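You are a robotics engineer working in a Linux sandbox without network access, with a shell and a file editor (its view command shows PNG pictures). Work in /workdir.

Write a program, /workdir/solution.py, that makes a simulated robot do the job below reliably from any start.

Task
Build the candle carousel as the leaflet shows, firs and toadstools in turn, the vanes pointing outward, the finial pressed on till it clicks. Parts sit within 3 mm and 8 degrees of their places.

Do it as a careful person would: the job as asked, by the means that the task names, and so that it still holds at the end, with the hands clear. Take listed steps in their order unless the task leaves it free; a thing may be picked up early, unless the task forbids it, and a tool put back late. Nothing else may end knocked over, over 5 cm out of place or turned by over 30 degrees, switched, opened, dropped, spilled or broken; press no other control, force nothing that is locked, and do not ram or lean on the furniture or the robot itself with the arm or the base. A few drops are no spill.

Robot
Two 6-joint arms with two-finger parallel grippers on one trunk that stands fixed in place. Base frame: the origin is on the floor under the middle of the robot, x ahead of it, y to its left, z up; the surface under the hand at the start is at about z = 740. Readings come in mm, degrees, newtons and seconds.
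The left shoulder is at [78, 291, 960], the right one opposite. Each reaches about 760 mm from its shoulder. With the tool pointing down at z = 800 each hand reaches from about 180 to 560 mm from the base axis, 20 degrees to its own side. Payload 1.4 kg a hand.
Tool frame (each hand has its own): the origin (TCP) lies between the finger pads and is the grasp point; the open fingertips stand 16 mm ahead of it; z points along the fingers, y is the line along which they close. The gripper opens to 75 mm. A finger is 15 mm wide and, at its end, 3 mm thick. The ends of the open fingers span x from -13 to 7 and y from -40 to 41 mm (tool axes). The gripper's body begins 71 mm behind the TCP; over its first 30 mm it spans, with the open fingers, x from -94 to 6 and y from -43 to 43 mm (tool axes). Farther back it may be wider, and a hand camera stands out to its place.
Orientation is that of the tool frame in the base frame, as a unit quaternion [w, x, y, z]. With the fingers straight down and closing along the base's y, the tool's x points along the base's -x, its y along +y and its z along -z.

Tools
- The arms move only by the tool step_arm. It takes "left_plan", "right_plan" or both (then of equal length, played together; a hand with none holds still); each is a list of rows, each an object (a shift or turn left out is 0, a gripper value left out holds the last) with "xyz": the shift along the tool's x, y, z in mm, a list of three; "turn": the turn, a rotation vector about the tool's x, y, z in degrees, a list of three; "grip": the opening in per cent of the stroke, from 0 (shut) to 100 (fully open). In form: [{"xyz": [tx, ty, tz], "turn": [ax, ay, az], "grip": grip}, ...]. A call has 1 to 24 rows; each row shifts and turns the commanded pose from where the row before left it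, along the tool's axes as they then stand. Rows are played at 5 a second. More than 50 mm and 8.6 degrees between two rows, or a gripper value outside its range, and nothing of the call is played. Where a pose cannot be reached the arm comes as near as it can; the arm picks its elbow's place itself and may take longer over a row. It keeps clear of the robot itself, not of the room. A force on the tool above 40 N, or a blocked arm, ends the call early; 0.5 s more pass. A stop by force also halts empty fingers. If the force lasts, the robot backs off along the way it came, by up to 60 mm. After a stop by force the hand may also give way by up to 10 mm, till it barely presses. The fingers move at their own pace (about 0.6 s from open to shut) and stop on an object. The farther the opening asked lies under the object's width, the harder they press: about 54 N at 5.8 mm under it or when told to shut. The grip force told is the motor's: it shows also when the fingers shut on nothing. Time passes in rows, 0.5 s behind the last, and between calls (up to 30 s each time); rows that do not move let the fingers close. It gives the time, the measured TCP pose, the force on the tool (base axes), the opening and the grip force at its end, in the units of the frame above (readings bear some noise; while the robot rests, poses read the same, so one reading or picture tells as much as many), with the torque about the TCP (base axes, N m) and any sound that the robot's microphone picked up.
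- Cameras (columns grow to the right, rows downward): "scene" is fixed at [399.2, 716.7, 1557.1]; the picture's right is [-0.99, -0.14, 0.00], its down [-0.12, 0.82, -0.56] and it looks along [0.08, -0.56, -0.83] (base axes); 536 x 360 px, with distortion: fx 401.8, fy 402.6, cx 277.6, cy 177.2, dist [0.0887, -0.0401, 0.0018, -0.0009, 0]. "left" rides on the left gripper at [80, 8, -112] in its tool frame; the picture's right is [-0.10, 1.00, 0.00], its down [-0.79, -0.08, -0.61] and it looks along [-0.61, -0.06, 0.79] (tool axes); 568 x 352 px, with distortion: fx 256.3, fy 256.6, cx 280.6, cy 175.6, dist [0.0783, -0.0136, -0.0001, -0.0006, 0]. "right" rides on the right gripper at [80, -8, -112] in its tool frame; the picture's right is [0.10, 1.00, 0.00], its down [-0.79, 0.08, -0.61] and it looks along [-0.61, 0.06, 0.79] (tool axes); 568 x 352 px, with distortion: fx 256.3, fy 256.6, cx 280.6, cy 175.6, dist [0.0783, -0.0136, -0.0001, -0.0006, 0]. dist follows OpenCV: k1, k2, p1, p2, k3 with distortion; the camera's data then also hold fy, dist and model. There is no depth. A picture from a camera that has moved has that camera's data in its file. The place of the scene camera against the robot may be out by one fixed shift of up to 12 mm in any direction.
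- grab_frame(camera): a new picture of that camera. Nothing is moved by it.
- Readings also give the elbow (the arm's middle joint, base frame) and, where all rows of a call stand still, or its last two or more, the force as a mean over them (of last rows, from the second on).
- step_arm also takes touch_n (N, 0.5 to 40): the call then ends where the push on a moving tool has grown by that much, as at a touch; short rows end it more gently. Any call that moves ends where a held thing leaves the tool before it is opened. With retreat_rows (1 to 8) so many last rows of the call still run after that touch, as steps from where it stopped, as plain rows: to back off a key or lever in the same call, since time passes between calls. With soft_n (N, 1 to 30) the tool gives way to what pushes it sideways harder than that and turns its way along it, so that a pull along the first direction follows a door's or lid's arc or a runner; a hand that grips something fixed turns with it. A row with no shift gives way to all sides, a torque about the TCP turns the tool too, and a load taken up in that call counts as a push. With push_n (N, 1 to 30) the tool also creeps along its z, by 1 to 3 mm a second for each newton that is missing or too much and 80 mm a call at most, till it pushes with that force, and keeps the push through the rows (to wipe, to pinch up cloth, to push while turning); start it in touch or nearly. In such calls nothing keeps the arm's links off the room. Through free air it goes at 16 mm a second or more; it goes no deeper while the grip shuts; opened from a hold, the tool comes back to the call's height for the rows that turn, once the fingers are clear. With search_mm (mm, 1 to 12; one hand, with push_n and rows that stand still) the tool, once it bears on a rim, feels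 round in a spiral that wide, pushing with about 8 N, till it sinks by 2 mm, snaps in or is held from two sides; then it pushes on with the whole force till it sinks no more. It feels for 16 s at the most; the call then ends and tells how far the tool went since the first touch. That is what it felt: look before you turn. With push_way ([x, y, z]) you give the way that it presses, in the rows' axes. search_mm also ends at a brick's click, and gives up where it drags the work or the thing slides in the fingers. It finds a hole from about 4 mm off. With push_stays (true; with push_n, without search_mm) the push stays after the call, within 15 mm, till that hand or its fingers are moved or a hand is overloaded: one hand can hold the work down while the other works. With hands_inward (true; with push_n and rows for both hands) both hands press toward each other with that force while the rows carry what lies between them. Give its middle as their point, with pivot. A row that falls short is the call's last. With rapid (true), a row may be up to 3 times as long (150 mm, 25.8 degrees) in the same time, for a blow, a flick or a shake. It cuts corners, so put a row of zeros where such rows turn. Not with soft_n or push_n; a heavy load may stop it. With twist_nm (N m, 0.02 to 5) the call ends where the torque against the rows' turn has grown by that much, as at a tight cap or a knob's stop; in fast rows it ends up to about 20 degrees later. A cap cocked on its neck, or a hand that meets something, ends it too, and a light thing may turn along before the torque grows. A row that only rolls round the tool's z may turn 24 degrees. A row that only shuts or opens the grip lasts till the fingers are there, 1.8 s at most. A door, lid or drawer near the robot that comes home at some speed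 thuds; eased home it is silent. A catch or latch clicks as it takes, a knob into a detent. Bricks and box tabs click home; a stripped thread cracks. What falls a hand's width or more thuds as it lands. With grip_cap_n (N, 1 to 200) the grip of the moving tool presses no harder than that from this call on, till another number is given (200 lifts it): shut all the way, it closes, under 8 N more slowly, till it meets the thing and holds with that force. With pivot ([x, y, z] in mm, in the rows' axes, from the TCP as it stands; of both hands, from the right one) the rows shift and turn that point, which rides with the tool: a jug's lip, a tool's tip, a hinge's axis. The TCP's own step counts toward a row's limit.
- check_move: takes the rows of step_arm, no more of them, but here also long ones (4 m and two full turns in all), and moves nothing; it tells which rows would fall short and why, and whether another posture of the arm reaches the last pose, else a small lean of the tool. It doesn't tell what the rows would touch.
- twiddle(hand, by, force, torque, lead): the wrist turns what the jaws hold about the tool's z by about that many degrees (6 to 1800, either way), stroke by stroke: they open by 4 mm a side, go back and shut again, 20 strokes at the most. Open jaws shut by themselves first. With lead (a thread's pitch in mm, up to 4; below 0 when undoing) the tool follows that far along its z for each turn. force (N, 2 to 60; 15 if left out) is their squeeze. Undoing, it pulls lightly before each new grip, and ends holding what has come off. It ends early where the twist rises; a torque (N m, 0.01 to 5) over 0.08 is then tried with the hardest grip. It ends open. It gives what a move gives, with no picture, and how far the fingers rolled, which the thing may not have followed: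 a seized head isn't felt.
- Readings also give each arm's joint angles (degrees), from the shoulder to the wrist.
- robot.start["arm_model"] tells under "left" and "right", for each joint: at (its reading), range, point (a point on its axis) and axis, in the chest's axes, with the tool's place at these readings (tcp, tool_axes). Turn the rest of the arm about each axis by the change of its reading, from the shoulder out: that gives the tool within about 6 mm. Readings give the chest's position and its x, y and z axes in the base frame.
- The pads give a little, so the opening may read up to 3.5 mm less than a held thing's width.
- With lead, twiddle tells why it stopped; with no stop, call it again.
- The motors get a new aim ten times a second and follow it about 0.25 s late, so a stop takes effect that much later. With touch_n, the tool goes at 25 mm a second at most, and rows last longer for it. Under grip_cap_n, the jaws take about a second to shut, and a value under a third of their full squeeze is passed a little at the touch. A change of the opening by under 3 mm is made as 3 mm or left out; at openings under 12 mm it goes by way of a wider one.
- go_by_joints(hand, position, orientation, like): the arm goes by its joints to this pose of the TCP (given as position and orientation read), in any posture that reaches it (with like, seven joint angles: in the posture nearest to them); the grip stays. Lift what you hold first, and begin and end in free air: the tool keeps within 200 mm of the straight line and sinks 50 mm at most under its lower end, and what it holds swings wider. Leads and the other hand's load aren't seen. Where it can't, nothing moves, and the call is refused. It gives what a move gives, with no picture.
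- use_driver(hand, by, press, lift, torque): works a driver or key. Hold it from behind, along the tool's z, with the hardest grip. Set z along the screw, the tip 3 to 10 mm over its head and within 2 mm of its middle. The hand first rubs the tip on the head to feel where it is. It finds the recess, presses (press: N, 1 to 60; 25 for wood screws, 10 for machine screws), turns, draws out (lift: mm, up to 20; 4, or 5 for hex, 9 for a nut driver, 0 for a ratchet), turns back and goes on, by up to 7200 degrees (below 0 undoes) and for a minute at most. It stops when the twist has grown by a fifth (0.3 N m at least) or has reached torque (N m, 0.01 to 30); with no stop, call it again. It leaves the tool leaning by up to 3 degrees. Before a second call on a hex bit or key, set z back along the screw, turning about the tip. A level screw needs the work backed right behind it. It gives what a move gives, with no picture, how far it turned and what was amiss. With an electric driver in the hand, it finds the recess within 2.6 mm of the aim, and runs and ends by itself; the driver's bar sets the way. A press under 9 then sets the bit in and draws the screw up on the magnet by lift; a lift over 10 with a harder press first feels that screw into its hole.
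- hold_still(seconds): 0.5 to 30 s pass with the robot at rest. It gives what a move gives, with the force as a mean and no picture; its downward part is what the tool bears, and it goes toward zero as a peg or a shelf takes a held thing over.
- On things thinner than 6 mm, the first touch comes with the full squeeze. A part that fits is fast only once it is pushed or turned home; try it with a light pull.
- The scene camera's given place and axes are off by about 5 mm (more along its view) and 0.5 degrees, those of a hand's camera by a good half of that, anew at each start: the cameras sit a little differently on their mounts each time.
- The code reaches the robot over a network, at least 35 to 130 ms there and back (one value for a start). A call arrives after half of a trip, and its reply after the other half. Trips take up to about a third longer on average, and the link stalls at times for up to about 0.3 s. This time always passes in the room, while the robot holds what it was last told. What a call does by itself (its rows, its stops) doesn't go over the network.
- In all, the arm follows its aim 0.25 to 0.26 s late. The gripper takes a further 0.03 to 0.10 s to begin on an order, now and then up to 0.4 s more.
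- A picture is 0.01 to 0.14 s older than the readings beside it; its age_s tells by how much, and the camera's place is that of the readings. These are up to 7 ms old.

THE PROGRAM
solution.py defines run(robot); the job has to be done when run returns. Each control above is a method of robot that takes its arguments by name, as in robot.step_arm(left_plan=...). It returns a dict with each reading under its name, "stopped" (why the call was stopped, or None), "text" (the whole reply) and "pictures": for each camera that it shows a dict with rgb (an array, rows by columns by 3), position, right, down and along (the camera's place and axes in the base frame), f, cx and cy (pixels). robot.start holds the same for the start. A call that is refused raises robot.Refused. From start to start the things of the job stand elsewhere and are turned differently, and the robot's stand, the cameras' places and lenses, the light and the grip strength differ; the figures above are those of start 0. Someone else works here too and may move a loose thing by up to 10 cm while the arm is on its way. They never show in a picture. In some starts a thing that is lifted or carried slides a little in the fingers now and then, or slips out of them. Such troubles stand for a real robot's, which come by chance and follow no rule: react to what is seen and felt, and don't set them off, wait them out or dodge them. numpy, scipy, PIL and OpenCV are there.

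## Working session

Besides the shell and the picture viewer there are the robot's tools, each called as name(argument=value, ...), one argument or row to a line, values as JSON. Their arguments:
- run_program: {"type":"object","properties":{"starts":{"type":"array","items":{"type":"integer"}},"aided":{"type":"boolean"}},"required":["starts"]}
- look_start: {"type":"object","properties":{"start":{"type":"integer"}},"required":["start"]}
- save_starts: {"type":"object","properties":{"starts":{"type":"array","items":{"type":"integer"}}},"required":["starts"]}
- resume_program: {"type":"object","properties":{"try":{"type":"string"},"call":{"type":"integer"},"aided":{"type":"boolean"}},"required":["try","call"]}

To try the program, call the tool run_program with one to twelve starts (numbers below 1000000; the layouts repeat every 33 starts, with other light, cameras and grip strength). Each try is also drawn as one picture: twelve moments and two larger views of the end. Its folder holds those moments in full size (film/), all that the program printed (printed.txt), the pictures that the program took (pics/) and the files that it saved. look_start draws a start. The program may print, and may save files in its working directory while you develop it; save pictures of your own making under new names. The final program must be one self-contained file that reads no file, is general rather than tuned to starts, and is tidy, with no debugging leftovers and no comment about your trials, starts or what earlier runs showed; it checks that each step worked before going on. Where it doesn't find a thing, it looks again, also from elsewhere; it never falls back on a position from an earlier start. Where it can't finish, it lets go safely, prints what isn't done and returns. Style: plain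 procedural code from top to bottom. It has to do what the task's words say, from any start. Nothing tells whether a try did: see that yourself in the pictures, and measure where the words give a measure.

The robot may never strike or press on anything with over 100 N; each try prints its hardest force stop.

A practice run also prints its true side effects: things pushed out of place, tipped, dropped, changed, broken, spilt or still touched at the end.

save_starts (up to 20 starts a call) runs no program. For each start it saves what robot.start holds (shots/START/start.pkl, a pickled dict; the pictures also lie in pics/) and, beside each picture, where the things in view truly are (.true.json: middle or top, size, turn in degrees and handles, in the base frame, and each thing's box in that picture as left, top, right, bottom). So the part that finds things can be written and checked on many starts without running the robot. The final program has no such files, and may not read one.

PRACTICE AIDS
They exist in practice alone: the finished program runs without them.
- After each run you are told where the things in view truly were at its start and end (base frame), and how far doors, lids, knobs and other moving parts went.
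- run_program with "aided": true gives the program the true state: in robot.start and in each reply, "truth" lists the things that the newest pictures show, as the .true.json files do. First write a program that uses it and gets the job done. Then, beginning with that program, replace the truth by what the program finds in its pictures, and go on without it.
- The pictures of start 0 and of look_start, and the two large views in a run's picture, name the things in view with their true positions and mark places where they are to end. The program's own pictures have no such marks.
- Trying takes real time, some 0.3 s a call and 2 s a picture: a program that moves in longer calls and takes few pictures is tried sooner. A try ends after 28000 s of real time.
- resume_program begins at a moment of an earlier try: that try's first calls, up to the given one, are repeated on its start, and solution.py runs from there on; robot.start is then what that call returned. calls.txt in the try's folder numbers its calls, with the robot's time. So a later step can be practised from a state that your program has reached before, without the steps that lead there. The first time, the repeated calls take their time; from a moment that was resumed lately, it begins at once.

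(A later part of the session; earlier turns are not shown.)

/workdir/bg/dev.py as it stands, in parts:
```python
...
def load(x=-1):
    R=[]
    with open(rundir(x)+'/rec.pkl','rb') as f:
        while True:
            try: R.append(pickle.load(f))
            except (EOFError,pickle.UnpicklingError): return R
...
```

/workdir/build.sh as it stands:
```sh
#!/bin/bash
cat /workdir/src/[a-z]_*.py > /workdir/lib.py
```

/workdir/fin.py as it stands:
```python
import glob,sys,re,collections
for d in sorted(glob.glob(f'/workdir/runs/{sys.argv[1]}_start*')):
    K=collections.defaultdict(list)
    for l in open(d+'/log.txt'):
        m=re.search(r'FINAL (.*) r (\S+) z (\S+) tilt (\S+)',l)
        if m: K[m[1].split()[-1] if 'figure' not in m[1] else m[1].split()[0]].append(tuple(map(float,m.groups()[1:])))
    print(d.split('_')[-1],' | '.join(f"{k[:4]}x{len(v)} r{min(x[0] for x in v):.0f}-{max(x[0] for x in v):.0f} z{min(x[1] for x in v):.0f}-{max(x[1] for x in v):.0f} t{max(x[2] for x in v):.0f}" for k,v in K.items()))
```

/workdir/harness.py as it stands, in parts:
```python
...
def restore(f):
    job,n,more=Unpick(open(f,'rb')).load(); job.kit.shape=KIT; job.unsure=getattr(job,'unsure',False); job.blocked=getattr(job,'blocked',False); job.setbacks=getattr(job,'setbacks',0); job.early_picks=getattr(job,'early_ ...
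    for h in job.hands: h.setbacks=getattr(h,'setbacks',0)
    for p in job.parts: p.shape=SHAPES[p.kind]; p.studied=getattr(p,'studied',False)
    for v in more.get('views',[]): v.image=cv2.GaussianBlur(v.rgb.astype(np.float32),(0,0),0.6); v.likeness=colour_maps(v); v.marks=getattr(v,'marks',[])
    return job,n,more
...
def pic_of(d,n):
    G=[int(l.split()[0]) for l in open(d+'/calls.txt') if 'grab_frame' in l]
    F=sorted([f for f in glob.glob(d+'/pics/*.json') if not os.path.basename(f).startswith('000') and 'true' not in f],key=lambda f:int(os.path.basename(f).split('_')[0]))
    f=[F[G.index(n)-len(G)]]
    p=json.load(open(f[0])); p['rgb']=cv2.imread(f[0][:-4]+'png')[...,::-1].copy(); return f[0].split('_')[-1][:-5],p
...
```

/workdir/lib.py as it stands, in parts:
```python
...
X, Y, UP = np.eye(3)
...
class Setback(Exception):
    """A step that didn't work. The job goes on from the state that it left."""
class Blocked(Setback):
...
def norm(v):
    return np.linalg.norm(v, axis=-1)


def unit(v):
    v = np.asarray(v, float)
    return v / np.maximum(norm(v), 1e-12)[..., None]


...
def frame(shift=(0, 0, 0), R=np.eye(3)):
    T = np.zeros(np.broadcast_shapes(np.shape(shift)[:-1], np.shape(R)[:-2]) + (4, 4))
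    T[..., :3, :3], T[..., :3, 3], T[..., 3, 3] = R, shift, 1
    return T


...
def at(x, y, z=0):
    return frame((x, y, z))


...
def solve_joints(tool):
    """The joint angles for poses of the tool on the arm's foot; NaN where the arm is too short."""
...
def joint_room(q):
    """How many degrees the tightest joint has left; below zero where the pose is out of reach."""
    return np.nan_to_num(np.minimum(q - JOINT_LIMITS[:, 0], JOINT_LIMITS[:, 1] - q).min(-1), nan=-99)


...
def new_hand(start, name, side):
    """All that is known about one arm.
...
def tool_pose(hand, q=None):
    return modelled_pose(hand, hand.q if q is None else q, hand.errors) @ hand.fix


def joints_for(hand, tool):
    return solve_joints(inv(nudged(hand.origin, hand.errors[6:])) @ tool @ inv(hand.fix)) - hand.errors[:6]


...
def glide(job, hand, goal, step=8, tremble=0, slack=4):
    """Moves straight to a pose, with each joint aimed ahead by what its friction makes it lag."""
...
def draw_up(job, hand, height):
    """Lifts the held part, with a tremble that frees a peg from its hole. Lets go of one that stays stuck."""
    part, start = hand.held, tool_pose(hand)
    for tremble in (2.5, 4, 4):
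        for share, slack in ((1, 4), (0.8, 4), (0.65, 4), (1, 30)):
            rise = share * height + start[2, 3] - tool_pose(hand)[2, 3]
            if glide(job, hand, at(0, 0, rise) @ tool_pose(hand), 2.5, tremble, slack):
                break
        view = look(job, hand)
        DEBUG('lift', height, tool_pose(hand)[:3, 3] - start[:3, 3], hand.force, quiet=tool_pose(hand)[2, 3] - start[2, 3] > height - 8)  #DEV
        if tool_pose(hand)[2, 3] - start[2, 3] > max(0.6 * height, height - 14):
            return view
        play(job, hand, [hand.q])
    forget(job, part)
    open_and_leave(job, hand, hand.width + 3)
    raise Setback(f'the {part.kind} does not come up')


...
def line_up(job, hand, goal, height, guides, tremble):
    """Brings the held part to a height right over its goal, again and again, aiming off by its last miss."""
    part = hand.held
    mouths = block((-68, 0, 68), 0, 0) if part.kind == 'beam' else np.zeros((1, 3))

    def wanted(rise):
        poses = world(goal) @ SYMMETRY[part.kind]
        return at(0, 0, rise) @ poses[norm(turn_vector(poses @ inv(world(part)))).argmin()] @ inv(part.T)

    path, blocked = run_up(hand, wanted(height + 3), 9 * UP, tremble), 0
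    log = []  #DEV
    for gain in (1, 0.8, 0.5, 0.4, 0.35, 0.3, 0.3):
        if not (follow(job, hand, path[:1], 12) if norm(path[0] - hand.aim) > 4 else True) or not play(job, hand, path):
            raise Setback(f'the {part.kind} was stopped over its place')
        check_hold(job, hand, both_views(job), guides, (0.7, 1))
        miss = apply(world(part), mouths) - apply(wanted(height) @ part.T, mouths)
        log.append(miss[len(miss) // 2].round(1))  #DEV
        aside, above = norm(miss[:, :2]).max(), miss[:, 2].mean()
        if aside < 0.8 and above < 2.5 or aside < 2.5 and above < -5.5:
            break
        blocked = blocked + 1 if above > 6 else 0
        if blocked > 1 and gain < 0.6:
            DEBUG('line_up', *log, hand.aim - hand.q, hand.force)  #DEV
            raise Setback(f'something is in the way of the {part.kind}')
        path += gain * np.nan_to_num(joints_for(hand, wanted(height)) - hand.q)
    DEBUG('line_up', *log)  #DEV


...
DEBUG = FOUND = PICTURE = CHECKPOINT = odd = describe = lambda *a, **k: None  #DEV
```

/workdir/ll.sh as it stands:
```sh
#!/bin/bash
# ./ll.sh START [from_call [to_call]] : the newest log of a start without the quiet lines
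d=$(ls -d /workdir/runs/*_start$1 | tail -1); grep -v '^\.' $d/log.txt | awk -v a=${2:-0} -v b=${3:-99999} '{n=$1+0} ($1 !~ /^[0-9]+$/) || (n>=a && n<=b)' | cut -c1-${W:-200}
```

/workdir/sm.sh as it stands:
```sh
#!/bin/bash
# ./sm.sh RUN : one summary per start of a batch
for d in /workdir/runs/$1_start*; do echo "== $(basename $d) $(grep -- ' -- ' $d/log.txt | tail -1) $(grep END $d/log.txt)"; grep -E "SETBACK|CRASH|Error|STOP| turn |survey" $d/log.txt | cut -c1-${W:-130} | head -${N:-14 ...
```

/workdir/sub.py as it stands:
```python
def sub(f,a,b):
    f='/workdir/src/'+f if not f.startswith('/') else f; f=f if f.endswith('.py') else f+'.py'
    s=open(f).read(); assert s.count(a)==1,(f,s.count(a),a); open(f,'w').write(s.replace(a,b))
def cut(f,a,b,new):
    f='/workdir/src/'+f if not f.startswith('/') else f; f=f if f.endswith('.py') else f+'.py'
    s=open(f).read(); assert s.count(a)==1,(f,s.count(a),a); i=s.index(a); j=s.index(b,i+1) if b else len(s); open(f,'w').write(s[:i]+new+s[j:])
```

```bash
cd /workdir; python3 fin.py 039; N=8 ./sm.sh 039 | cut -c1-200; n=$(grep -h "STOP" runs/039_start343/log.txt | head -1 | awk '{print $1}'); W=200 ./ll.sh 343 $((n-12)) $((n+25))
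```

```text
start301 hubx1 r1-1 z162-162 t0 | vanex5 r61-65 z162-163 t4 | firx2 r33-33 z62-62 t0 | candx4 r76-76 z49-49 t0 | turnx1 r1-1 z83-83 t0 | toadx2 r32-33 z54-55 t0 | beamx1 r0-0 z117-117 t0 | pillx2 r68-68 z65-65 t0
start306 hubx1 r2-2 z162-162 t0 | vanex3 r62-65 z162-163 t4 | firx2 r33-33 z62-62 t0 | candx4 r76-76 z49-49 t0 | turnx1 r1-1 z83-83 t0 | toadx2 r32-34 z54-55 t0 | beamx1 r0-0 z117-117 t0 | pillx2 r68-68 z65-65 t0
start311 hubx1 r1-1 z162-162 t0 | vanex3 r62-64 z162-163 t3 | firx2 r32-34 z62-62 t0 | candx4 r76-76 z49-49 t0 | turnx1 r0-0 z83-83 t0 | toadx2 r33-33 z54-54 t0 | beamx1 r1-1 z117-117 t0 | pillx2 r68-68 z65-65 t0
start333 hubx1 r1-1 z162-162 t0 | vanex3 r63-64 z162-162 t4 | firx2 r32-33 z62-62 t0 | candx4 r76-76 z49-49 t0 | turnx1 r1-1 z83-83 t0 | toadx2 r33-34 z54-54 t0 | beamx1 r1-1 z117-117 t0 | pillx2 r68-68 z65-65 t0
start338 hubx1 r2-2 z162-162 t1 | vanex3 r62-64 z162-163 t4 | firx2 r32-33 z62-62 t0 | candx4 r76-76 z49-49 t0 | turnx1 r1-1 z83-83 t0 | toadx2 r33-33 z54-55 t0 | beamx1 r1-1 z117-117 t0 | pillx2 r68-68 z65-65 t0
start343 hubx1 r1-1 z162-162 t0 | vanex3 r62-63 z162-163 t3 | firx2 r33-33 z62-62 t0 | candx4 r76-76 z49-49 t0 | turnx1 r1-1 z83-83 t0 | toadx2 r33-33 z54-54 t0 | beamx1 r1-1 z117-117 t0 | pillx2 r68-68 z65-65 t0
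start348 hubx1 r1-1 z162-162 t0 | vanex3 r62-63 z162-163 t3 | firx2 r32-33 z62-62 t0 | candx4 r76-76 z49-49 t0 | turnx1 r1-1 z83-83 t0 | toadx2 r32-34 z54-55 t0 | beamx1 r0-0 z117-117 t0 | pillx2 r68-68 z65-65 t0
== 039_start301  1279 -- 1606s cpu288 387MB 20 seated  1300 END 1630s
 56 survey 26 [] []
 275 SETBACK the fingers did not close well on the fir 
 1133 SETBACK the vane cannot be set from this grasp 
== 039_start306  1269 -- 1613s cpu300 486MB 20 seated  1291 END 1637s
 56 survey 26 [] [('fir', (0.57)), ('vane', (0.56))]
== 039_start311  1335 -- 1745s cpu313 359MB 20 seated  1357 END 1769s
 56 survey 26 [] []
 59 SETBACK the turntable is not where it was 
 119 survey 23 [] []
== 039_start333  1504 -- 1991s cpu394 448MB 20 seated  1527 END 2017s
 56 survey 26 [] []
 258 turn turntable 60.0 left 4 [1.5 -0.3 69.3] 50.0
 778 SETBACK the right camera cannot see the place of the vane 
 941 SETBACK the vane does not go into its place 
 1048 SETBACK the vane does not go into its place 
 1065 turn hub -30 right 27 [-7.5 1.3 50.4] 50.00000000000001
== 039_start338  1278 -- 1512s cpu240 449MB 20 seated  1300 END 1538s
 57 survey 26 [] []
 259 SETBACK the right camera cannot see the place of the fir 
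== 039_start343  1303 -- 1654s cpu280 344MB 20 seated  1327 END 1683s
 58 survey 26 [] []
 636 SETBACK the hub is not where it was 
 826 STOP right stopped in row 24 (right hand): the force on the tool passed its limit at 40 N (the readings are from after the st
 827 SETBACK the right hand was stopped on its way to the vane 
 1112 turn hub -60 right 51 [-4.4 -3.7 41.9] 40.00000000000001
== 039_start348  1707 -- 2381s cpu380 487MB 20 seated  1729 END 2404s
 56 survey 26 [] []
 59 SETBACK the turntable is not where it was 
 194 SETBACK the right camera cannot see the place of the toadstool 
 351 SETBACK the toadstool does not go into its place 
 362 turn turntable 60 right 31 [1.2 1. 69.3] 50.00000000000001
 1112 turn hub 30 right 35 [-5.9 4.9 50.4] 50.00000000000001
 1424 turn hub 60.0 left 4 [3.9 2.3 42.8] 29.999999999999993
 1445 turn hub 60.0 left 4 [3.9 -2.2 42.8] 29.999999999999993
 817 left vane 0.73 272 [0.1 -0.2 0.4 -3. 1. -0.1] [([0.69, -0.18, 137.45, 0.18, 2.47, 10.93])]
 817 -- 1011s cpu185 344MB 15 seated
 817 fetch vane right 8 9.0 143 at[63.39 -3.35 27.28] w36.0 tilt27 [-63. -200. 14.] 0
 821 before vane 0.83 187 True [-0.2 0.5 0.3 1.9 0.2 0.5]
 826 STOP right stopped in row 24 (right hand): the force on the tool passed its limit at 40 N (the readings are from after the stop); the commanded pose is now the measured one ['stopped in row 24 (r
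 827 SETBACK the right hand was stopped on its way to the vane 
 827 -- 1022s cpu187 344MB 15 seated
 827 fetch vane left 9 11.0 94 at[58.24 -4.4 29.5 ] w36.0 tilt32 [-63. -200. 15.] 2
 832 before vane 0.8 176 True [-0.2 -0.1 0.2 0. -0.2 -0. ]
 844 reached vane 0.6 [-0.5 0.7 -0.2]
 847 hold vane [(0.67)] 242 34.6 0 [0. -0.3 0.1 -0.3 -1. -0.2]
 847 -- 1042s cpu190 344MB 15 seated
 848 hold vane [(0.67)] 242 34.6 0 [-0. -0. 0. 0. -0. 0.]
 848 deliver vane left 1.7 None None
```

```bash
cd /workdir; awk '$1>=818 && $1<=829' runs/039_start343/texts.txt | cut -c1-330; awk '$2>=818 && $2<=829' runs/039_start343/log.txt | grep '^\.' | cut -c1-200;  python3 - <<'E'
from harness import *
d='/workdir/runs/039_start343'
G=[int(l.split()[0]) for l in open(d+'/calls.txt') if 'grab_frame' in l]
ims=[]
for n in [g for g in G if 819<g<833][:4]:
    name,p=pic_of(d,n); ims.append(p['rgb'][...,::-1]); print(n,name,p['position'])
while len(ims)<4: ims.append(ims[-1]*0)
im=np.vstack([np.hstack(ims[:2]),np.hstack(ims[2:4])])
cv2.imwrite('v/a.png',im)
E
grep -h -c STOP runs/03[5-9]_start*/log.txt | tr '\n' ' '; grep -h STOP runs/03[4-9]_start*/log.txt | grep -v "arm was blocked" | cut -c1-150
```

```text
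818 step_arm ('left_plan', 22) 1641.1 31.2 37.4 [0.0, -0.9, -1.4] [-2.8, -0.8, 0.0] []
819 step_arm ('right_plan', 1) 1642.3 31.2 50.4 [-0.4, -1.5, -0.6] [-3.7, -2.4, -2.2] []
820 step_arm ('right_plan', 16) 1646.2 31.2 50.4 [-0.1, -0.5, -1.0] [0.7, 0.3, 0.1] []
822 step_arm ('right_plan', 2) 1647.5 31.2 50.4 [0.3, 0.0, -1.3] [1.7, 1.8, -0.9] []
823 step_arm ('right_plan', 24) 1652.9 31.2 50.4 [-0.4, -0.5, -1.1] [-0.8, 0.5, 1.8] []
825 step_arm ('right_plan', 2) 1654.3 31.2 50.4 [0.7, -1.0, -0.9] [1.4, 1.9, -2.6] []
826 step_arm ('right_plan', 24) 1660.0 31.2 50.4 [0.1, -0.1, 0.0] [-0.8, 0.4, 0.9] ['stopped in row 24 (right hand): the force on the tool passed its limit at 40 N (the readings are from after the stop); the commanded pose is now the measured one']
827 go_by_joints 1660.9 31.2 50.4 [-0.2, -0.3, -1.0] [0.4, 0.3, -0.9] []
828 step_arm ('right_plan', 24) 1668.4 31.2 50.4 [-1.4, -0.5, 0.1] [-0.4, 0.3, -1.1] []
829 step_arm ('left_plan', 1) 1669.6 50.2 50.4 [0.5, 0.8, -0.4] [-0.3, 0.7, -1.0] []
. 819 route 0.25 False [15. 15.] 1 1 1
. 821 look right [((0.72), 578)] [-0.2 1.9 -0.1 0. -0. 0.2]
. 824 look right [((0.74), 529)] [-0.1 1.2 0.2 0. -0. 0.1]
. 824 reach [-4.1 2.7 -3.3]
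. 827 route 0.25 False [3. 15.] 1 2 1
. 829 route 0.25 False [15. 15.] 1 2 1
821 right [314.3, -265.1, 903.7]
824 right [323.1, -266.3, 882.5]
832 left [336.7, -33.4, 902.8]
0 0 0 0 0 1 0 1 0 0 0 0 0 0 0 0 0 0 0 1 10 0 0 0 0 0 1 0  1353 STOP right stopped in row 22 (right hand): the held thing left the tool; the commanded pose is now the measured one ['heard: thud', 'stopped in 
 1406 STOP right stopped in row 24 (right hand): the force on the tool passed its limit at 40 N (the readings are from after the stop); the commanded 
 846 STOP right stopped in row 4 (right hand): the held thing left the tool; the commanded pose is now the measured one ['stopped in row 4 (right hand
 263 STOP left stopped in row 10 (left hand): the force on the tool passed its limit at 40 N (the readings are from after the stop); the commanded pos
 267 STOP left stopped in row 2 (left hand): the force on the tool passed its limit at 40 N (the readings are from after the stop); the commanded pose
 1107 STOP right stopped in row 15 (right hand): the held thing left the tool; the commanded pose is now the measured one ['stopped in row 15 (right h
 634 STOP right stopped in row 4 (right hand): the held thing left the tool; the commanded pose is now the measured one ['stopped in row 4 (right hand
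 589 STOP left stopped in row 8 (left hand): the held thing left the tool; the commanded pose is now the measured one ['stopped in row 8 (left hand): 
 826 STOP right stopped in row 24 (right hand): the force on the tool passed its limit at 40 N (the readings are from after the stop); the commanded p
```

View /workdir/v/a.png

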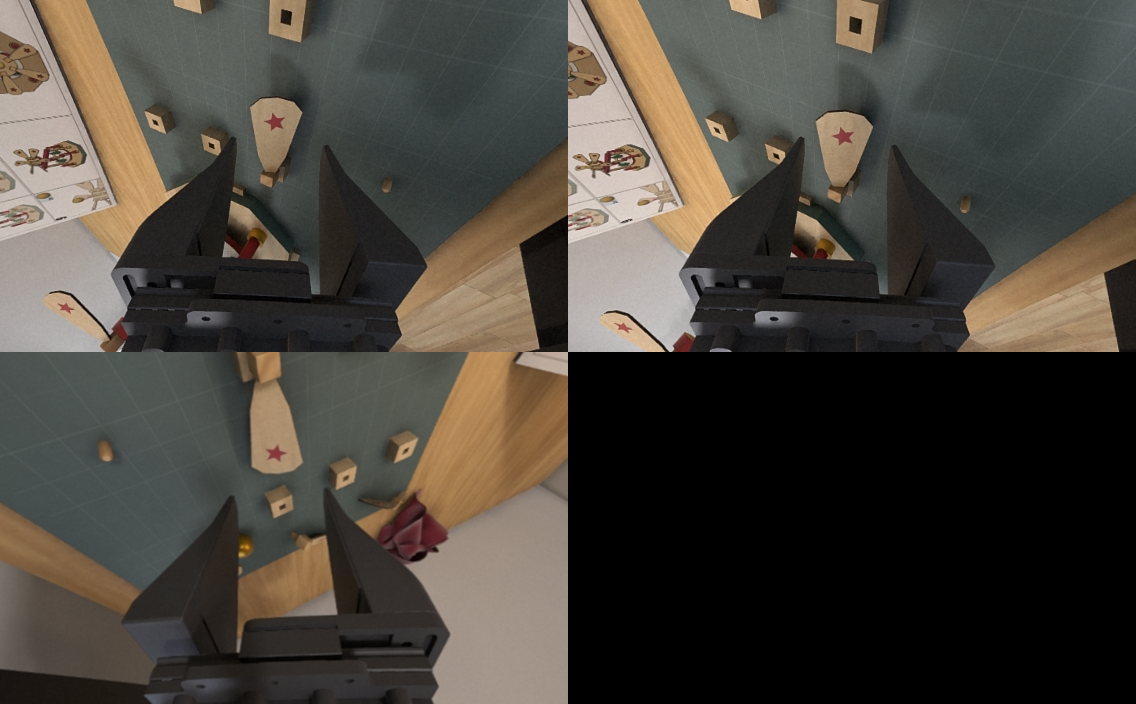

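```bash
cd /workdir; grep go_by runs/038_start306/calls.txt; python3 - <<'E'
from harness import *
d='/workdir/runs/038_start306'
L=[l.split() for l in open(d+'/calls.txt')]
n0=[int(l[0]) for l in L if 'go_by_joints' in l][0]
G=[int(l[0]) for l in L if 'grab_frame' in l]
sel=[g for g in G if g<n0][-3:]+[g for g in G if g>n0][:9]
ims=[]
for n in sel:
    name,p=pic_of(d,n); im=p['rgb'][...,::-1].copy(); cv2.putText(im,f'{n} {name}',(5,20),0,.7,(0,255,255),2); ims.append(im)
im=np.vstack([np.hstack(ims[k:k+3]) for k in range(0,12,3)])
cv2.imwrite('v/a.png',cv2.resize(im,None,fx=.9,fy=.9))
E
```

```text
255 510.1 s go_by_joints
```

View /workdir/v/a.png

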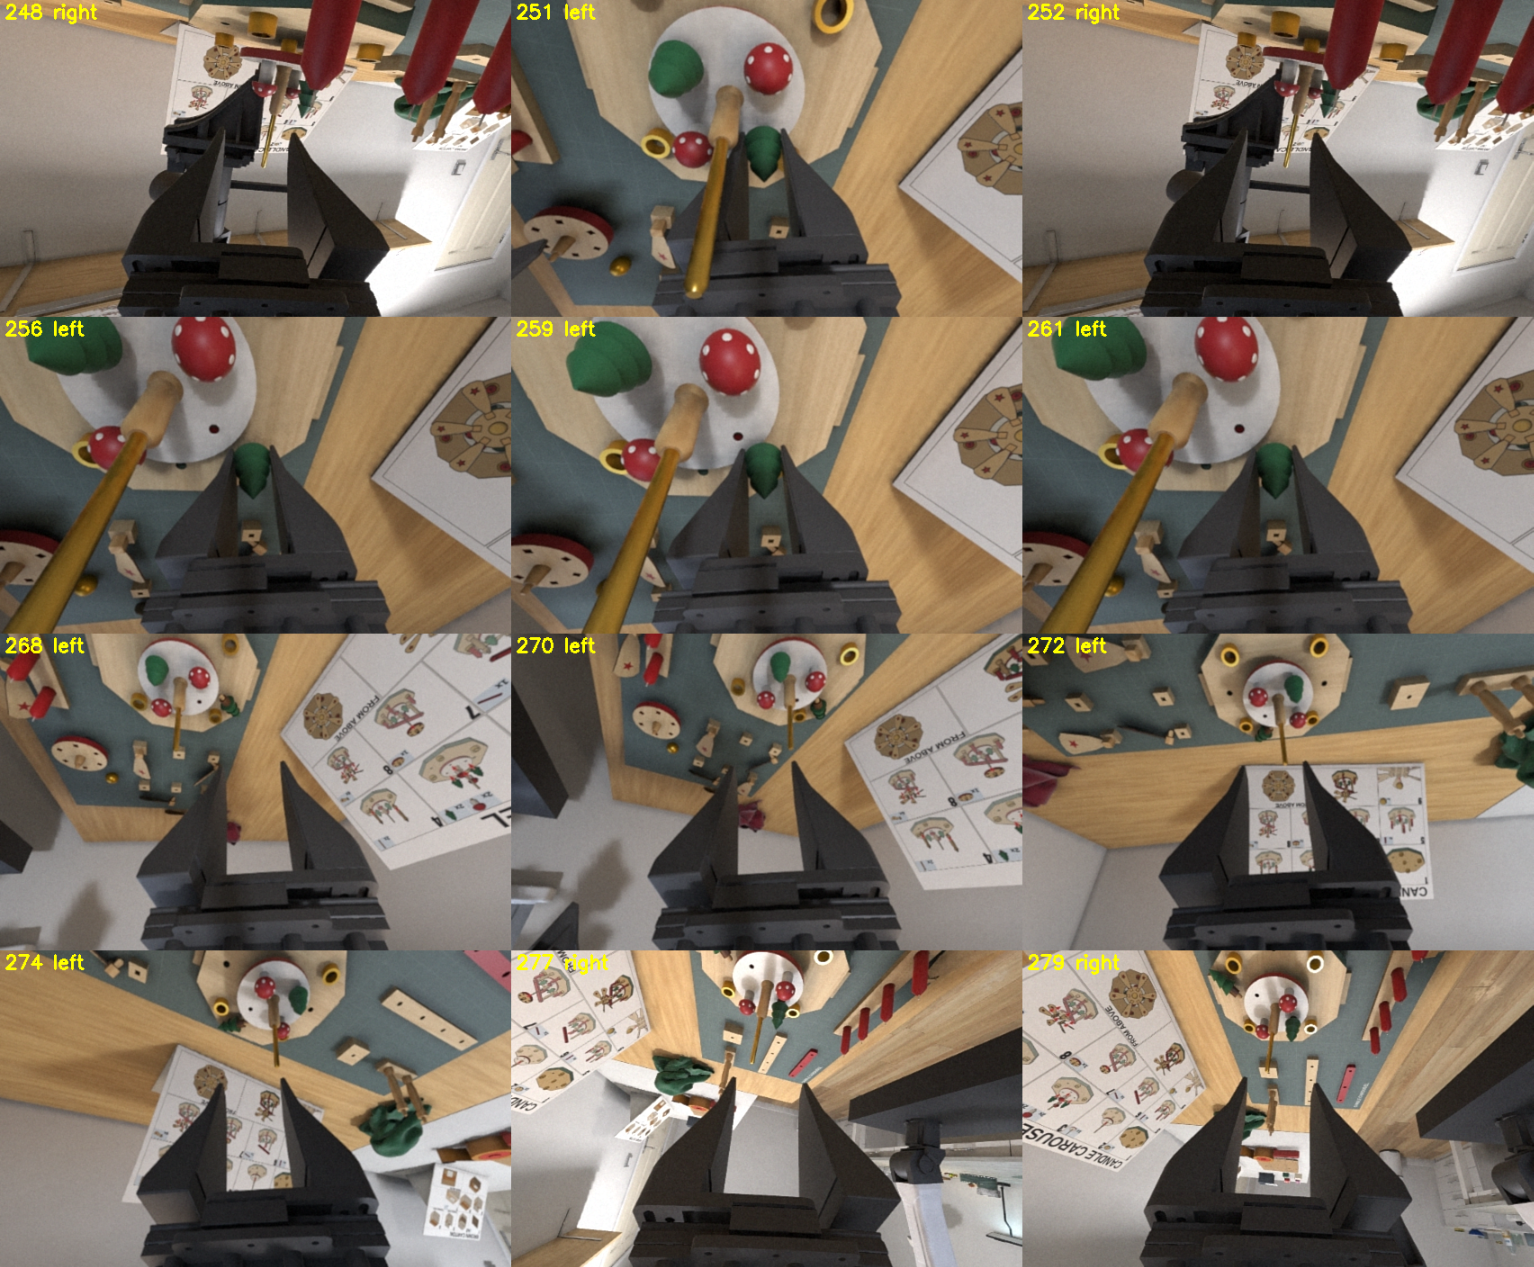

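```bash
cd /workdir; awk '$1>=236 && $1<=268' runs/038_start306/calls.txt | tr '\n' ';'; python3 - <<'E'
from harness import *
d='/workdir/runs/038_start306'
job,n,_=restore(sorted(glob.glob('/workdir/runs/039_start306/ck*.pkl'))[8])
st=pickle.load(open('/workdir/shots/0/start.pkl','rb'))
G=[int(l.split()[0]) for l in open(d+'/calls.txt') if 'grab_frame' in l]
print()
for c in [g for g in G if 225<g<269]:
  name,p=pic_of(d,c)
  if name!='left': continue
  h=job.hands[0]
  cam=frame(p['position'],Rotation.from_matrix(np.transpose([p['right'],p['down'],p['along']])).as_matrix())
  m=new_hand(st,name,h.side).mount
  h.q=solve_joints(inv(h.foot)@cam@inv(m)); h.fix=np.eye(4)
  print(c,name,h.q.round(1),joint_room(h.q).round(1),tool_pose(h)[:3,3].round(),(tool_pose(h)@m)[:3,3].round(), tool_pose(h)[:3,2].round(2))
E
```

```text
236 470.4 s step_arm;237 474.1 s step_arm;238 474.2 s grab_frame;239 474.3 s grab_frame;240 482.4 s step_arm;241 483.1 s step_arm;242 489.4 s step_arm;243 489.5 s grab_frame;244 489.6 s grab_frame;245 491.0 s step_arm;246 496.4 s step_arm;247 496.4 s grab_frame;248 496.6 s grab_frame;249 498.0 s step_arm;250 503.3 s step_arm;251 503.4 s grab_frame;252 503.5 s grab_frame;253 504.6 s step_arm;254 509.4 s step_arm;255 510.1 s go_by_joints;256 510.2 s grab_frame;257 511.3 s step_arm;258 513.5 s step_arm;259 513.5 s grab_frame;260 514.5 s step_arm;261 514.5 s grab_frame;262 515.5 s step_arm;263 516.6 s step_arm;264 518.2 s step_arm;265 524.0 s step_arm;266 524.8 s step_arm;267 528.3 s step_arm;268 528.3 s grab_frame;
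226 left [10.2 36.7  7.  41.7 -1.7 61.1] 41.3 [-46. 283.  54.] [-85. 352. 166.] [-0.01 -0.   -1.  ]
229 left [ 9.6 39.5  9.  36.8 -1.5 60.7] 46.2 [-45. 280.  28.] [-85. 349. 141.] [-0.01  0.   -1.  ]
232 left [ 9.9 38.7 10.5 35.7 -1.3 61.6] 47.3 [-48. 283.  28.] [-88. 351. 141.] [-0.    0.01 -1.  ]
235 left [10.  39.6  8.5 37.5 -1.9 61.5] 45.5 [-45. 282.  29.] [-84. 351. 142.] [-0.01 -0.   -1.  ]
238 left [10.1 36.1  6.6 43.5 -1.9 61.4] 39.5 [-48. 282.  60.] [-86. 352. 172.] [-0.02 -0.01 -1.  ]
239 left [10.1 36.1  6.6 43.5 -1.9 61.4] 39.5 [-48. 282.  60.] [-86. 352. 172.] [-0.02 -0.01 -1.  ]
244 left [-27.6  59.  -40.8  65.2  -2.1  44.4] 17.8 [ 24. -13.  82.] [  9.  67. 193.] [ 0.02 -0.01 -1.  ]
247 left [-28.   64.4 -48.4  68.6  -0.9  43.6] 11.6 [ 30. -17.  71.] [ 15.  60. 185.] [ 0.01  0.02 -1.  ]
251 left [-28.7  66.6 -52.7  71.    0.3  43.1] 7.3 [ 32. -20.  72.] [ 17.  54. 187.] [ 0.02  0.04 -1.  ]
256 left [-28.9  71.2 -57.4  68.3  -0.1  44.8] 2.6 [ 49. -32.  51.] [ 32.  46. 163.] [ 0.05  0.01 -1.  ]
259 left [-29.   70.  -58.5  68.1  -0.   45.3] 1.5 [ 56. -37.  66.] [ 36.  43. 176.] [ 0.09 -0.01 -1.  ]
261 left [-29.   72.1 -60.   69.3  -0.1  45.4] -0.0 [ 53. -35.  55.] [ 35.  44. 166.] [ 0.07  0.   -1.  ]
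268 left [-11.   39.1 -43.7  74.6 -15.5  51.8] 8.4 [ 45.  83. 249.] [  3. 187. 329.] [ 0.19 -0.28 -0.94]
```

```bash
cd /workdir; cat > t.py <<'E'
import glob,re,numpy as np
rows=[]
for f in sorted(glob.glob('runs/03[0-9]_start*/log.txt')):
    for l in open(f):
        if ' line_up ' in l:
            v=[np.array(x.split(),float) for x in re.findall(r'\[([^\]]*)\]',l)]
            v=[x for x in v if len(x)==3]
            rows.append((f,l.strip(),v))
print(len(rows))
first=np.array([np.linalg.norm(r[2][0]) for r in rows]); later=np.array([max([np.linalg.norm(x) for x in r[2][1:]],default=0) for r in rows])
print(np.percentile(first,[50,90,99,100]),np.percentile(later,[50,90,99,100]))
for k in np.argsort(-np.maximum(first,later))[:16]: print(rows[k][0][5:18],rows[k][1][:170])
E
python3 t.py; grep -n -A22 "^def joints_for" src/d_arm.py;  grep -n -A32 "^def solve_joints" src/d_arm.py; grep -n -A14 "^def strain(" src/h_plan.py
```

```text
1001
[ 4.54972527  7.04698517  9.65712172 19.67561943] [ 2.25831796  4.34741302  7.85111457 15.69235483]
039_start348/ 339 line_up [-5.2 -12. 14.7] [0.6 -4. 1.6] [0.3 -2.8 2.2] [0.6 -4.1 -0.4] [0.2 -3.4 -1.5] [0.6 -2.9 -1.5] [1.5 -2. -1.7]
039_start348/ 303 line_up [-5. -12.2 14.4] [-0.1 -4.8 4.7] [-0.4 -4.7 1.6] [1. -3.6 1.4] [1.7 -4.2 1. ] [1.9 -2.1 -0.2] [2. -2.4 -0.1]
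035_start215/ 1391 line_up [0.8 -4.4 -1.7] [-12.3 4.8 -2.7] [-11.6 10.3 -1.3] [-9.3 10.6 -1. ] [-6.3 7. -1.4] [-11.3 10.6 -1.3] [-11.6 10.5 -1.2]
030_start177/ 826 line_up [-0.8 2.3 -2.6] [-0.9 0.5 -2.8] [-2. 0.1 -2.4] [-7. 6.2 -7.4] [-7.3 5.5 -12.3] [-6.6 4.9 -9.6] [2.3 0.1 -6.5]
037_start232/ 840 line_up [-6.3 3.7 7.6] [2.5 2.6 0.2] [8.9 2.9 10.2] [-8. -2.9 -1.2] [-3.1 -5.7 2.2] [1.1 -1.2 -1.5] [2.2 -1.9 -0.1]
037_start247/ 670 line_up [-4.9 3.4 1. ] [1.4 -0.4 -11.5]
034_start199/ 1110 line_up [-0.5 3.4 10.9] [-0.2 -0. -1.5]
030_start173/ 1262 line_up [-1.2 9.9 -4.2] [-1. -0.2 -0.4] [0.7 0.6 0.1] [0.1 -0.8 -1.3]
034_start199/ 1207 line_up [-1.4 0.8 10.4] [-0.3 0.1 2.1]
034_start199/ 551 line_up [-1.9 2.6 10. ] [1.4 0.1 1.2] [1.3 -0.9 0.6] [-0.9 -0.3 -0.8] [-0.1 0.5 -2.3]
030_start181/ 1445 line_up [-3.8 3.7 8.9] [-0.2 0.6 -5.5]
039_start348/ 271 line_up [-4.9 -4.6 7.1] [-1.3 -9. 4.9] [-0.3 -5.7 1.4] [-1.7 -7. 2.9] [-2.4 -7.1 0.8] [-2.9 -5.6 -0.6] [-1.8 -4.8 -1.3]
030_start181/ 845 line_up [-5.5 3.3 -1.8] [2.1 2.8 -1.8] [0.3 -2.1 9.7] [-0.2 -2. 0.2] [-0.8 -1.4 -2.1] [-1. 0.2 -4. ] [-0.2 -0.9 1.3]
030_start190/ 457 line_up [-1.7 -3.8 -2.2] [3.2 2.9 8.9] [-0.3 0.7 2.2]
036_start220/ 1206 line_up [8.3 -0.1 5.1] [0. -1.6 -1.7] [0.3 0.6 -1.5]
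034_start199/ 355 line_up [-2.1 -0.7 9.4] [-1.3 0.2 -1.3] [-1.9 -0.6 -1.5] [-0.3 -0.4 0.5]
77:def joints_for(hand, tool):
78-    return solve_joints(inv(nudged(hand.origin, hand.errors[6:])) @ tool @ inv(hand.fix)) - hand.errors[:6]
79-
80-
81-def error_slopes(hand, q):
82-    """The modelled poses for rows of joints, and how they change with each of the arm's errors."""
83-    poses = modelled_pose(hand, q[:, None], hand.errors + 0.01 * np.eye(13, 12, -1))
84-    return poses[:, 0], np.swapaxes(offset(poses[:, :1], poses[:, 1:]), 1, 2) / 0.01
85-
86-
87-def normal_equations(hand, sightings, scale):
88-    """The weight and the pull that sightings put on the arm's errors. Those far off the scale count less."""
89-    q, tools, weights = map(np.array, zip(*sightings))
90-    poses, slopes = error_slopes(hand, q)
91-    misses = offset(poses, tools)
92-    trust = weights / (1 + np.einsum('ni,nij,nj->n', misses, weights, misses) / scale)[:, None, None]
93-    return np.einsum('nia,nij,njb->ab', slopes, trust, slopes), np.einsum('nia,nij,nj->a', slopes, trust, misses)
94-
95-
96-def notice_shift(hand):
97-    """If the last three sightings agree that the mat has been pushed, moves the older ones along with it."""
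98-    weight, pull = normal_equations(hand, hand.sightings[-3:], np.inf)
99-    level = np.diag([0] * 6 + [1, 1, 0, 0, 0, 1])
20:def solve_joints(tool):
21-    """The joint angles for poses of the tool on the arm's foot; NaN where the arm is too short."""
22-    wrist = tool @ inv(FLANGE)
23-    x, y, z = np.moveaxis(wrist[..., :3, 3], -1, 0)
24-    heading = np.arctan2(y, x)
25-    R = spin(-np.degrees(heading)) @ wrist
26-    slope = np.arctan2(-R[..., 2, 0], R[..., 0, 0])
27-    out, up = np.hypot(x, y) - 20 - WRIST_LINK * np.cos(slope), z + WRIST_LINK * np.sin(slope)
28-    length = norm(FOREARM)
29-    with np.errstate(invalid='ignore'):
30-        bend = np.arccos((out ** 2 + up ** 2 - UPPER_ARM ** 2 - length ** 2) / (2 * UPPER_ARM * length))
31-    lean = np.arctan2(out, up) - np.arctan2(length * np.sin(bend), UPPER_ARM + length * np.cos(bend))
32-    elbow = bend - np.arctan2(FOREARM[0], FOREARM[2])
33-    return np.degrees(np.stack([heading, lean, elbow, slope - lean - elbow, np.arcsin(np.clip(R[..., 1, 0], -1, 1)),
34-                                np.arctan2(-R[..., 1, 2], R[..., 1, 1])], -1))
35-
36-
37-def joint_room(q):
38-    """How many degrees the tightest joint has left; below zero where the pose is out of reach."""
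39-    return np.nan_to_num(np.minimum(q - JOINT_LIMITS[:, 0], JOINT_LIMITS[:, 1] - q).min(-1), nan=-99)
40-
41-
42-def read_pose(reply, name):
43-    w, x, y, z = reply[name + '_orientation']
44-    return frame(reply[name + '_position'], Rotation.from_quat([x, y, z, w]).as_matrix())
45-
46-
47-def new_hand(start, name, side):
48-    """All that is known about one arm.
49-
50-    q and aim are its read and its commanded joints; origin is its foot in the kit's frame; errors are the offsets
51-    of its joints and of that origin, learned from the sightings of the kit; fix is what the last sighting left over.
52-    """
96:def strain(hand, q):
97-    """A cost for joints that are near their limits, near the robot's body or where something went wrong before."""
98-    cost = 0.4 * np.maximum(0, 14 - joint_room(q)) + 0.02 * abs(q[..., 4]) + 0.02 * abs(q[..., 5])
99-    cost += 1.5 * np.maximum(0, 4 - joint_room(q))
100-    cost += 0.5 * np.maximum(0, -28 - q[..., 1]) + 0.8 * np.maximum(0, -48 - q[..., 2])
101-    return cost + sum(15 * np.exp(-(norm(q - bad) / 20) ** 2) for bad in hand.shunned)
102-
103-
104-def tightness(spare):
105-    return np.where(spare > 0, 12 / (1 + np.maximum(spare, 0)) - 1, np.inf)
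106-
107-
108-def pose_costs(hand, tools, gaps, around, lift, slack=0, load=None, push=0):
109-    """Costs of tool poses that the open hand enters along its fingers, pushes down at and leaves upward.
110-
```

```bash
cd /workdir; python3 - <<'E'
from sub import *
sub('j_steps','''    part, start = hand.held, tool_pose(hand)
    for tremble in (2.5, 4, 4):
        for share, slack in ((1, 4), (0.8, 4), (0.65, 4), (1, 30)):
            rise = share * height + start[2, 3] - tool_pose(hand)[2, 3]
            if glide(job, hand, at(0, 0, rise) @ tool_pose(hand), 2.5, tremble, slack):
                break
''','''    part, start = hand.held, tool_pose(hand)
    inward = unit((hand.origin - start)[:3, 3] * (1, 1, 0))
    for tremble in (2.5, 4, 4):
        for share, slant, slack in ((1, 0, 4), (0.8, 0, 4), (0.65, 0, 4), (1, 0, 30), (1, 0.25, 30), (1, 0.5, 30)):
            rise = share * height + start[2, 3] - tool_pose(hand)[2, 3]
            if glide(job, hand, frame(rise * (UP + slant * inward)) @ tool_pose(hand), 2.5, tremble, slack):
                break
''')
sub('j_steps','''        path += gain * np.nan_to_num(joints_for(hand, wanted(height)) - hand.q)
    DEBUG('line_up\'''','''        if norm(miss).max() > 22:
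            DEBUG('line_up', *log, hand.aim - hand.q, hand.force)  #DEV
            raise Setback(f'the {part.kind} is far off its place')
        path += gain * min(1, 10 / norm(miss).max()) * np.nan_to_num(joints_for(hand, wanted(height)) - hand.q)
    DEBUG('line_up\'''')
E
./build.sh; W=200 ./ll.sh 348 255 420 | grep -v " hold "
```

```text
 264 look right [((0.42), 597), ((0.35), 1029)] [0. 0. 0. 0. 0. 0.]
 267 look left [((0.38), 358), ((0.42), 879)] [0. 0. 0. 0. 0. 0.]
 268 look right [((0.35), 578), ((0.28), 1083)] [0. 0. 0. 0. 0. 0.]
 270 look left [((0.37), 348), ((0.42), 844)] [0. 0. 0. 0. 0. 0.]
 271 look right [((0.31), 572), ((0.27), 1090)] [0. 0. 0. 0. 0. 0.]
 271 line_up [-4.9 -4.6 7.1] [-1.3 -9. 4.9] [-0.3 -5.7 1.4] [-1.7 -7. 2.9] [-2.4 -7.1 0.8] [-2.9 -5.6 -0.6] [-1.8 -4.8 -1.3]
 274 look right [((0.33), 569), ((0.3), 1079)] [0. 0. 0. 0. 0. 0.]
 274 entry [-1.3 -4.9 0.6] [-3.3 -3.6 3.7]
 276 SHIFT left [-0.8 0.8 0. 0. 0. -0.7] 134
 277 look right [((0.43), 574), ((0.39), 1011)] [0. 0. 0. 0. 0. 0.]
 277 entry [0.2 -6.6 0.7] [-3.8 -3.8 4.2]
 288 look right [((0.4), 604), ((0.37), 1037)] [0. 0. 0. 0. 0. 0.]
 290 look left [((0.28), 344), ((0.42), 836)] [0. 0. 0. 0. 0. 0.]
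 291 look right [((0.35), 593), ((0.26), 1104)] [0. 0. 0. 0. 0. 0.]
 291 find_held [(0.5), (0.46), (0.37)] 0.56 0 [0.1 0. -0.2 0.1 0.2 0. ]
 293 look left [((0.25), 332), ((0.39), 853)] [0. 0. 0. 0. 0. 0.]
 294 look right [((0.26), 568), ((0.25), 1023)] [0. 0. 0. 0. 0. 0.]
 294 find_held [(0.5), (0.43), (0.38)] 0.56 0 [-0.1 -0. 0.1 0.1 -0.2 0.1]
 296 look left [((0.31), 322), ((0.4), 807)] [0. 0. 0. 0. 0. 0.]
 297 look right [((0.24), 565), ((0.29), 1010)] [0. 0. 0. 0. 0. 0.]
 297 find_held [(0.51), (0.49), (0.42)] 0.58 0 [-0.1 0.1 0.2 0.1 0.3 -0.1]
 299 look left [((0.34), 329), ((0.42), 802)] [0. 0. 0. 0. 0. 0.]
 300 look right [((0.25), 562), ((0.24), 1014)] [0. 0. 0. 0. 0. 0.]
 300 find_held [(0.55), (0.49)] 0.64 0 [0. 0. -0.1 0.2 -0.3 -0. ]
 302 look left [((0.3), 334), ((0.43), 814)] [0. 0. 0. 0. 0. 0.]
 303 look right [((0.24), 561), ((0.27), 1019)] [0. 0. 0. 0. 0. 0.]
 303 line_up [-5. -12.2 14.4] [-0.1 -4.8 4.7] [-0.4 -4.7 1.6] [1. -3.6 1.4] [1.7 -4.2 1. ] [1.9 -2.1 -0.2] [2. -2.4 -0.1]
 305 look left [((0.33), 298), ((0.43), 816)] [0. 0. 0. 0. 0. 0.]
 306 look right [((0.27), 568), ((0.29), 991)] [0. 0. 0. 0. 0. 0.]
 306 entry [3. -3.4 0.5] [-3.4 -3.6 5. ]
 309 look right [((0.38), 574), ((0.38), 1003)] [0. 0. 0. 0. 0. 0.]
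 309 entry [3.5 -4.5 0.4] [-3.6 -6.5 4.6]
 312 look right [((0.43), 578), ((0.4), 1020)] [0. 0. 0. 0. 0. 0.]
 312 spin turntable 0.0 [0.23 0.28 0.48 0.49] 0.48
 323 look left [((0.24), 348), ((0.38), 933)] [0. 0. 0. 0. 0. 0.]
 324 look right [((0.38), 583), ((0.28), 1118)] [0. 0. 0. 0. 0. 0.]
 324 find_held [(0.49), (0.44), (0.38)] 0.55 0 [0. -0. -0.1 0.2 0.1 0.1]
 327 look left [((0.22), 345), ((0.44), 848)] [0. 0. 0. 0. 0. 0.]
 328 look right [((0.34), 569), ((0.35), 1032)] [0. 0. 0. 0. 0. 0.]
 328 find_held [(0.52), (0.5)] 0.59 0 [0.2 0. -0.2 0.2 0.2 0.1]
 332 look right [((0.29), 579), ((0.28), 1085)] [0. 0. 0. 0. 0. 0.]
 336 look right [((0.25), 579), ((0.25), 1080)] [0. 0. 0. 0. 0. 0.]
 339 look right [((0.19), 590), ((0.24), 1121)] [0. 0. 0. 0. 0. 0.]
 339 line_up [-5.2 -12. 14.7] [0.6 -4. 1.6] [0.3 -2.8 2.2] [0.6 -4.1 -0.4] [0.2 -3.4 -1.5] [0.6 -2.9 -1.5] [1.5 -2. -1.7]
 342 look right [((0.2), 648), ((0.21), 1172)] [0. 0. 0. 0. 0. 0.]
 342 entry [2. -2.3 0.3] [-3.4 -2.2 5.2]
 344 look left [((0.36), 347), ((0.43), 826)] [0. 0. 0. 0. 0. 0.]
 345 look right [((0.21), 635), ((0.22), 1092)] [0. 0. 0. 0. 0. 0.]
 345 entry [3.2 -4.3 0.3] [-3.4 -4.8 6.1]
 348 look right [((0.23), 549), ((0.37), 1187)] [0. 0. 0. 0. 0. 0.]
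 349 spin turntable 0.0 [0.26 0.28 0.43 0.43] 0.43
 351 look left [((0.25), 400), ((0.41), 1084)] [0. 0. 0. 0. 0. 0.]
 351 SETBACK the toadstool does not go into its place 
 351 -- 555s cpu83 487MB 2 seated
 361 review 4 toa 0.74/152 tur 0.74/885
 361 -- 566s cpu84 487MB 2 seated
 362 deliver toadstool left inf 31.3 None
 362 turn turntable 60 right 31 [1.2 1. 69.3] 50.00000000000001
 377 reached turntable 0.6 [-0.6 -0.4 -1.2]
 385 -- 594s cpu86 487MB 2 seated
 386 deliver toadstool left 3.2 None None
 397 SHIFT left [-0.5 -3.9 0. 0. 0. 1. ] 148
 404 line_up [-3.3 1.6 5.2] [1. -0.3 -0.6] [-1.7 -0.5 -1.6] [-0.6 -0.1 -0.1]
 407 entry [0.3 -0.1 -3.4] [1.2 -0.5 0.9]
 411 pushed 3 [0.3 -0.1 0.6 -0.3 -3.2 7.1] [-2.3 -0.2 0.5] False [-12. 53. -8. 7. -53. 44.]
 416 left toadstool 0.74 102 [0.2 -0.1 0.3 -0.2 0.1 -0.1] [([0.48, -0.36, 7.83, 0.95, -0.7 , -163.79])]
 416 -- 632s cpu90 487MB 3 seated
 416 fetch fir left 3 7.0 42 at[3.21 5.57 26.66] w24.4 tilt40 [-5. 420. 19.] 0
```

```bash
cd /workdir; W=200 ./ll.sh 348 165 266 | cut -c1-170 | head -60; python3 - <<'E'
from harness import *
d='/workdir/runs/039_start348'
G=[int(l.split()[0]) for l in open(d+'/calls.txt') if 'grab_frame' in l]
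sel=[267,268,302,303,338,339]
ims=[]
for n in sel:
    name,p=pic_of(d,n); im=p['rgb'][...,::-1].copy(); cv2.putText(im,f'{n} {name}',(5,20),0,.7,(0,255,255),2); ims.append(im)
im=np.vstack([np.hstack(ims[k:k+2]) for k in range(0,6,2)])
cv2.imwrite('v/a.png',cv2.resize(im,None,fx=1.1,fy=1.1))
E
```

```text
 166 hold toadstool [(0.58), (0.42)] 97 23.5 0 [-0. -0. 0. -0. 0. 0.]
 166 find_held [(0.47), (0.28), (0.42)] 0.54 0 [-0.1 -0. 0.2 -0.1 0.2 -0. ]
 166 entry [0.1 0.1 -7. ] [-0.7 0.3 2.5]
 170 hold toadstool [(0.56), (0.38)] 98 23.5 0 [-0. -0.1 -0.1 0. -0.1 -0. ]
 170 find_held [(0.46), (0.24), (0.41), (0.24)] 0.53 0 [-0. -0.1 -0.1 0. -0.4 -0.1]
 170 pushed 3 [0. -0.2 0.5 1.3 1.1 5.4] [-2.3 0.8 2.7] False [-21. 37. 11. 3. -17. 25.]
 175 left toadstool 0.75 139 [-0. 0.1 0.4 -0.4 -0.2 -0.1] [([0.34, -0.67, 7.78, -2.45, 1.32, 124.79])]
 175 -- 251s cpu54 487MB 2 seated
 175 fetch toadstool left 3 7.0 48 at[-1.5 -0.87 30. ] w24.8 tilt60 [-97. 196. 20.] 0
 179 before toadstool 0.8 90 True [0.1 -0.6 0.2 0.7 -0.4 0. ]
 188 reached toadstool 0.7 [0.2 -1.1 -1. ]
 191 hold toadstool [(0.62)] 78 23.2 1 [-0.6 -0.2 0.2 -1.6 -1. 2.8]
 191 -- 269s cpu59 487MB 2 seated
 192 hold toadstool [(0.66)] 76 23.2 1 [-0.1 -0.2 0.1 -0.3 -0.1 0.6]
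 192 deliver toadstool left 5.8 None None
 194 SETBACK the right camera cannot see the place of the toadstool 
 194 -- 280s cpu62 487MB 2 seated
 204 review 4 toa 0.79/143 tur 0.77/894
 204 -- 292s cpu63 487MB 2 seated
 205 hold toadstool [(0.71)] 79 23.2 1 [0.4 -0. -0.4 -0.1 0.3 0.1]
 205 deliver toadstool left 7.0 None None
 211 hold toadstool [(0.7), (0.58)] 135 23.2 1 [0.1 0. -0.3 -0. 0.5 -0. ]
 211 hold toadstool [(0.7), (0.59)] 134 23.2 1 [0. -0. -0. -0. 0.1 0. ]
 236 line_up [-2.1 2.7 3.6] [0.7 -0.7 2. ] [0.9 -1.6 1.2] [-3.9 1.1 -1.2] [-1.2 1. -1.7] [0.2 -1. 0.6] [-2.3 0.1 -1.8]
 239 entry [-1.8 -0.3 0.2] [-2.2 1.6 1.9]
 242 entry [1.5 -4.7 0.2] [1.9 -2.1 1.9]
 264 look right [((0.42), 597), ((0.35), 1029)] [0. 0. 0. 0. 0. 0.]
```

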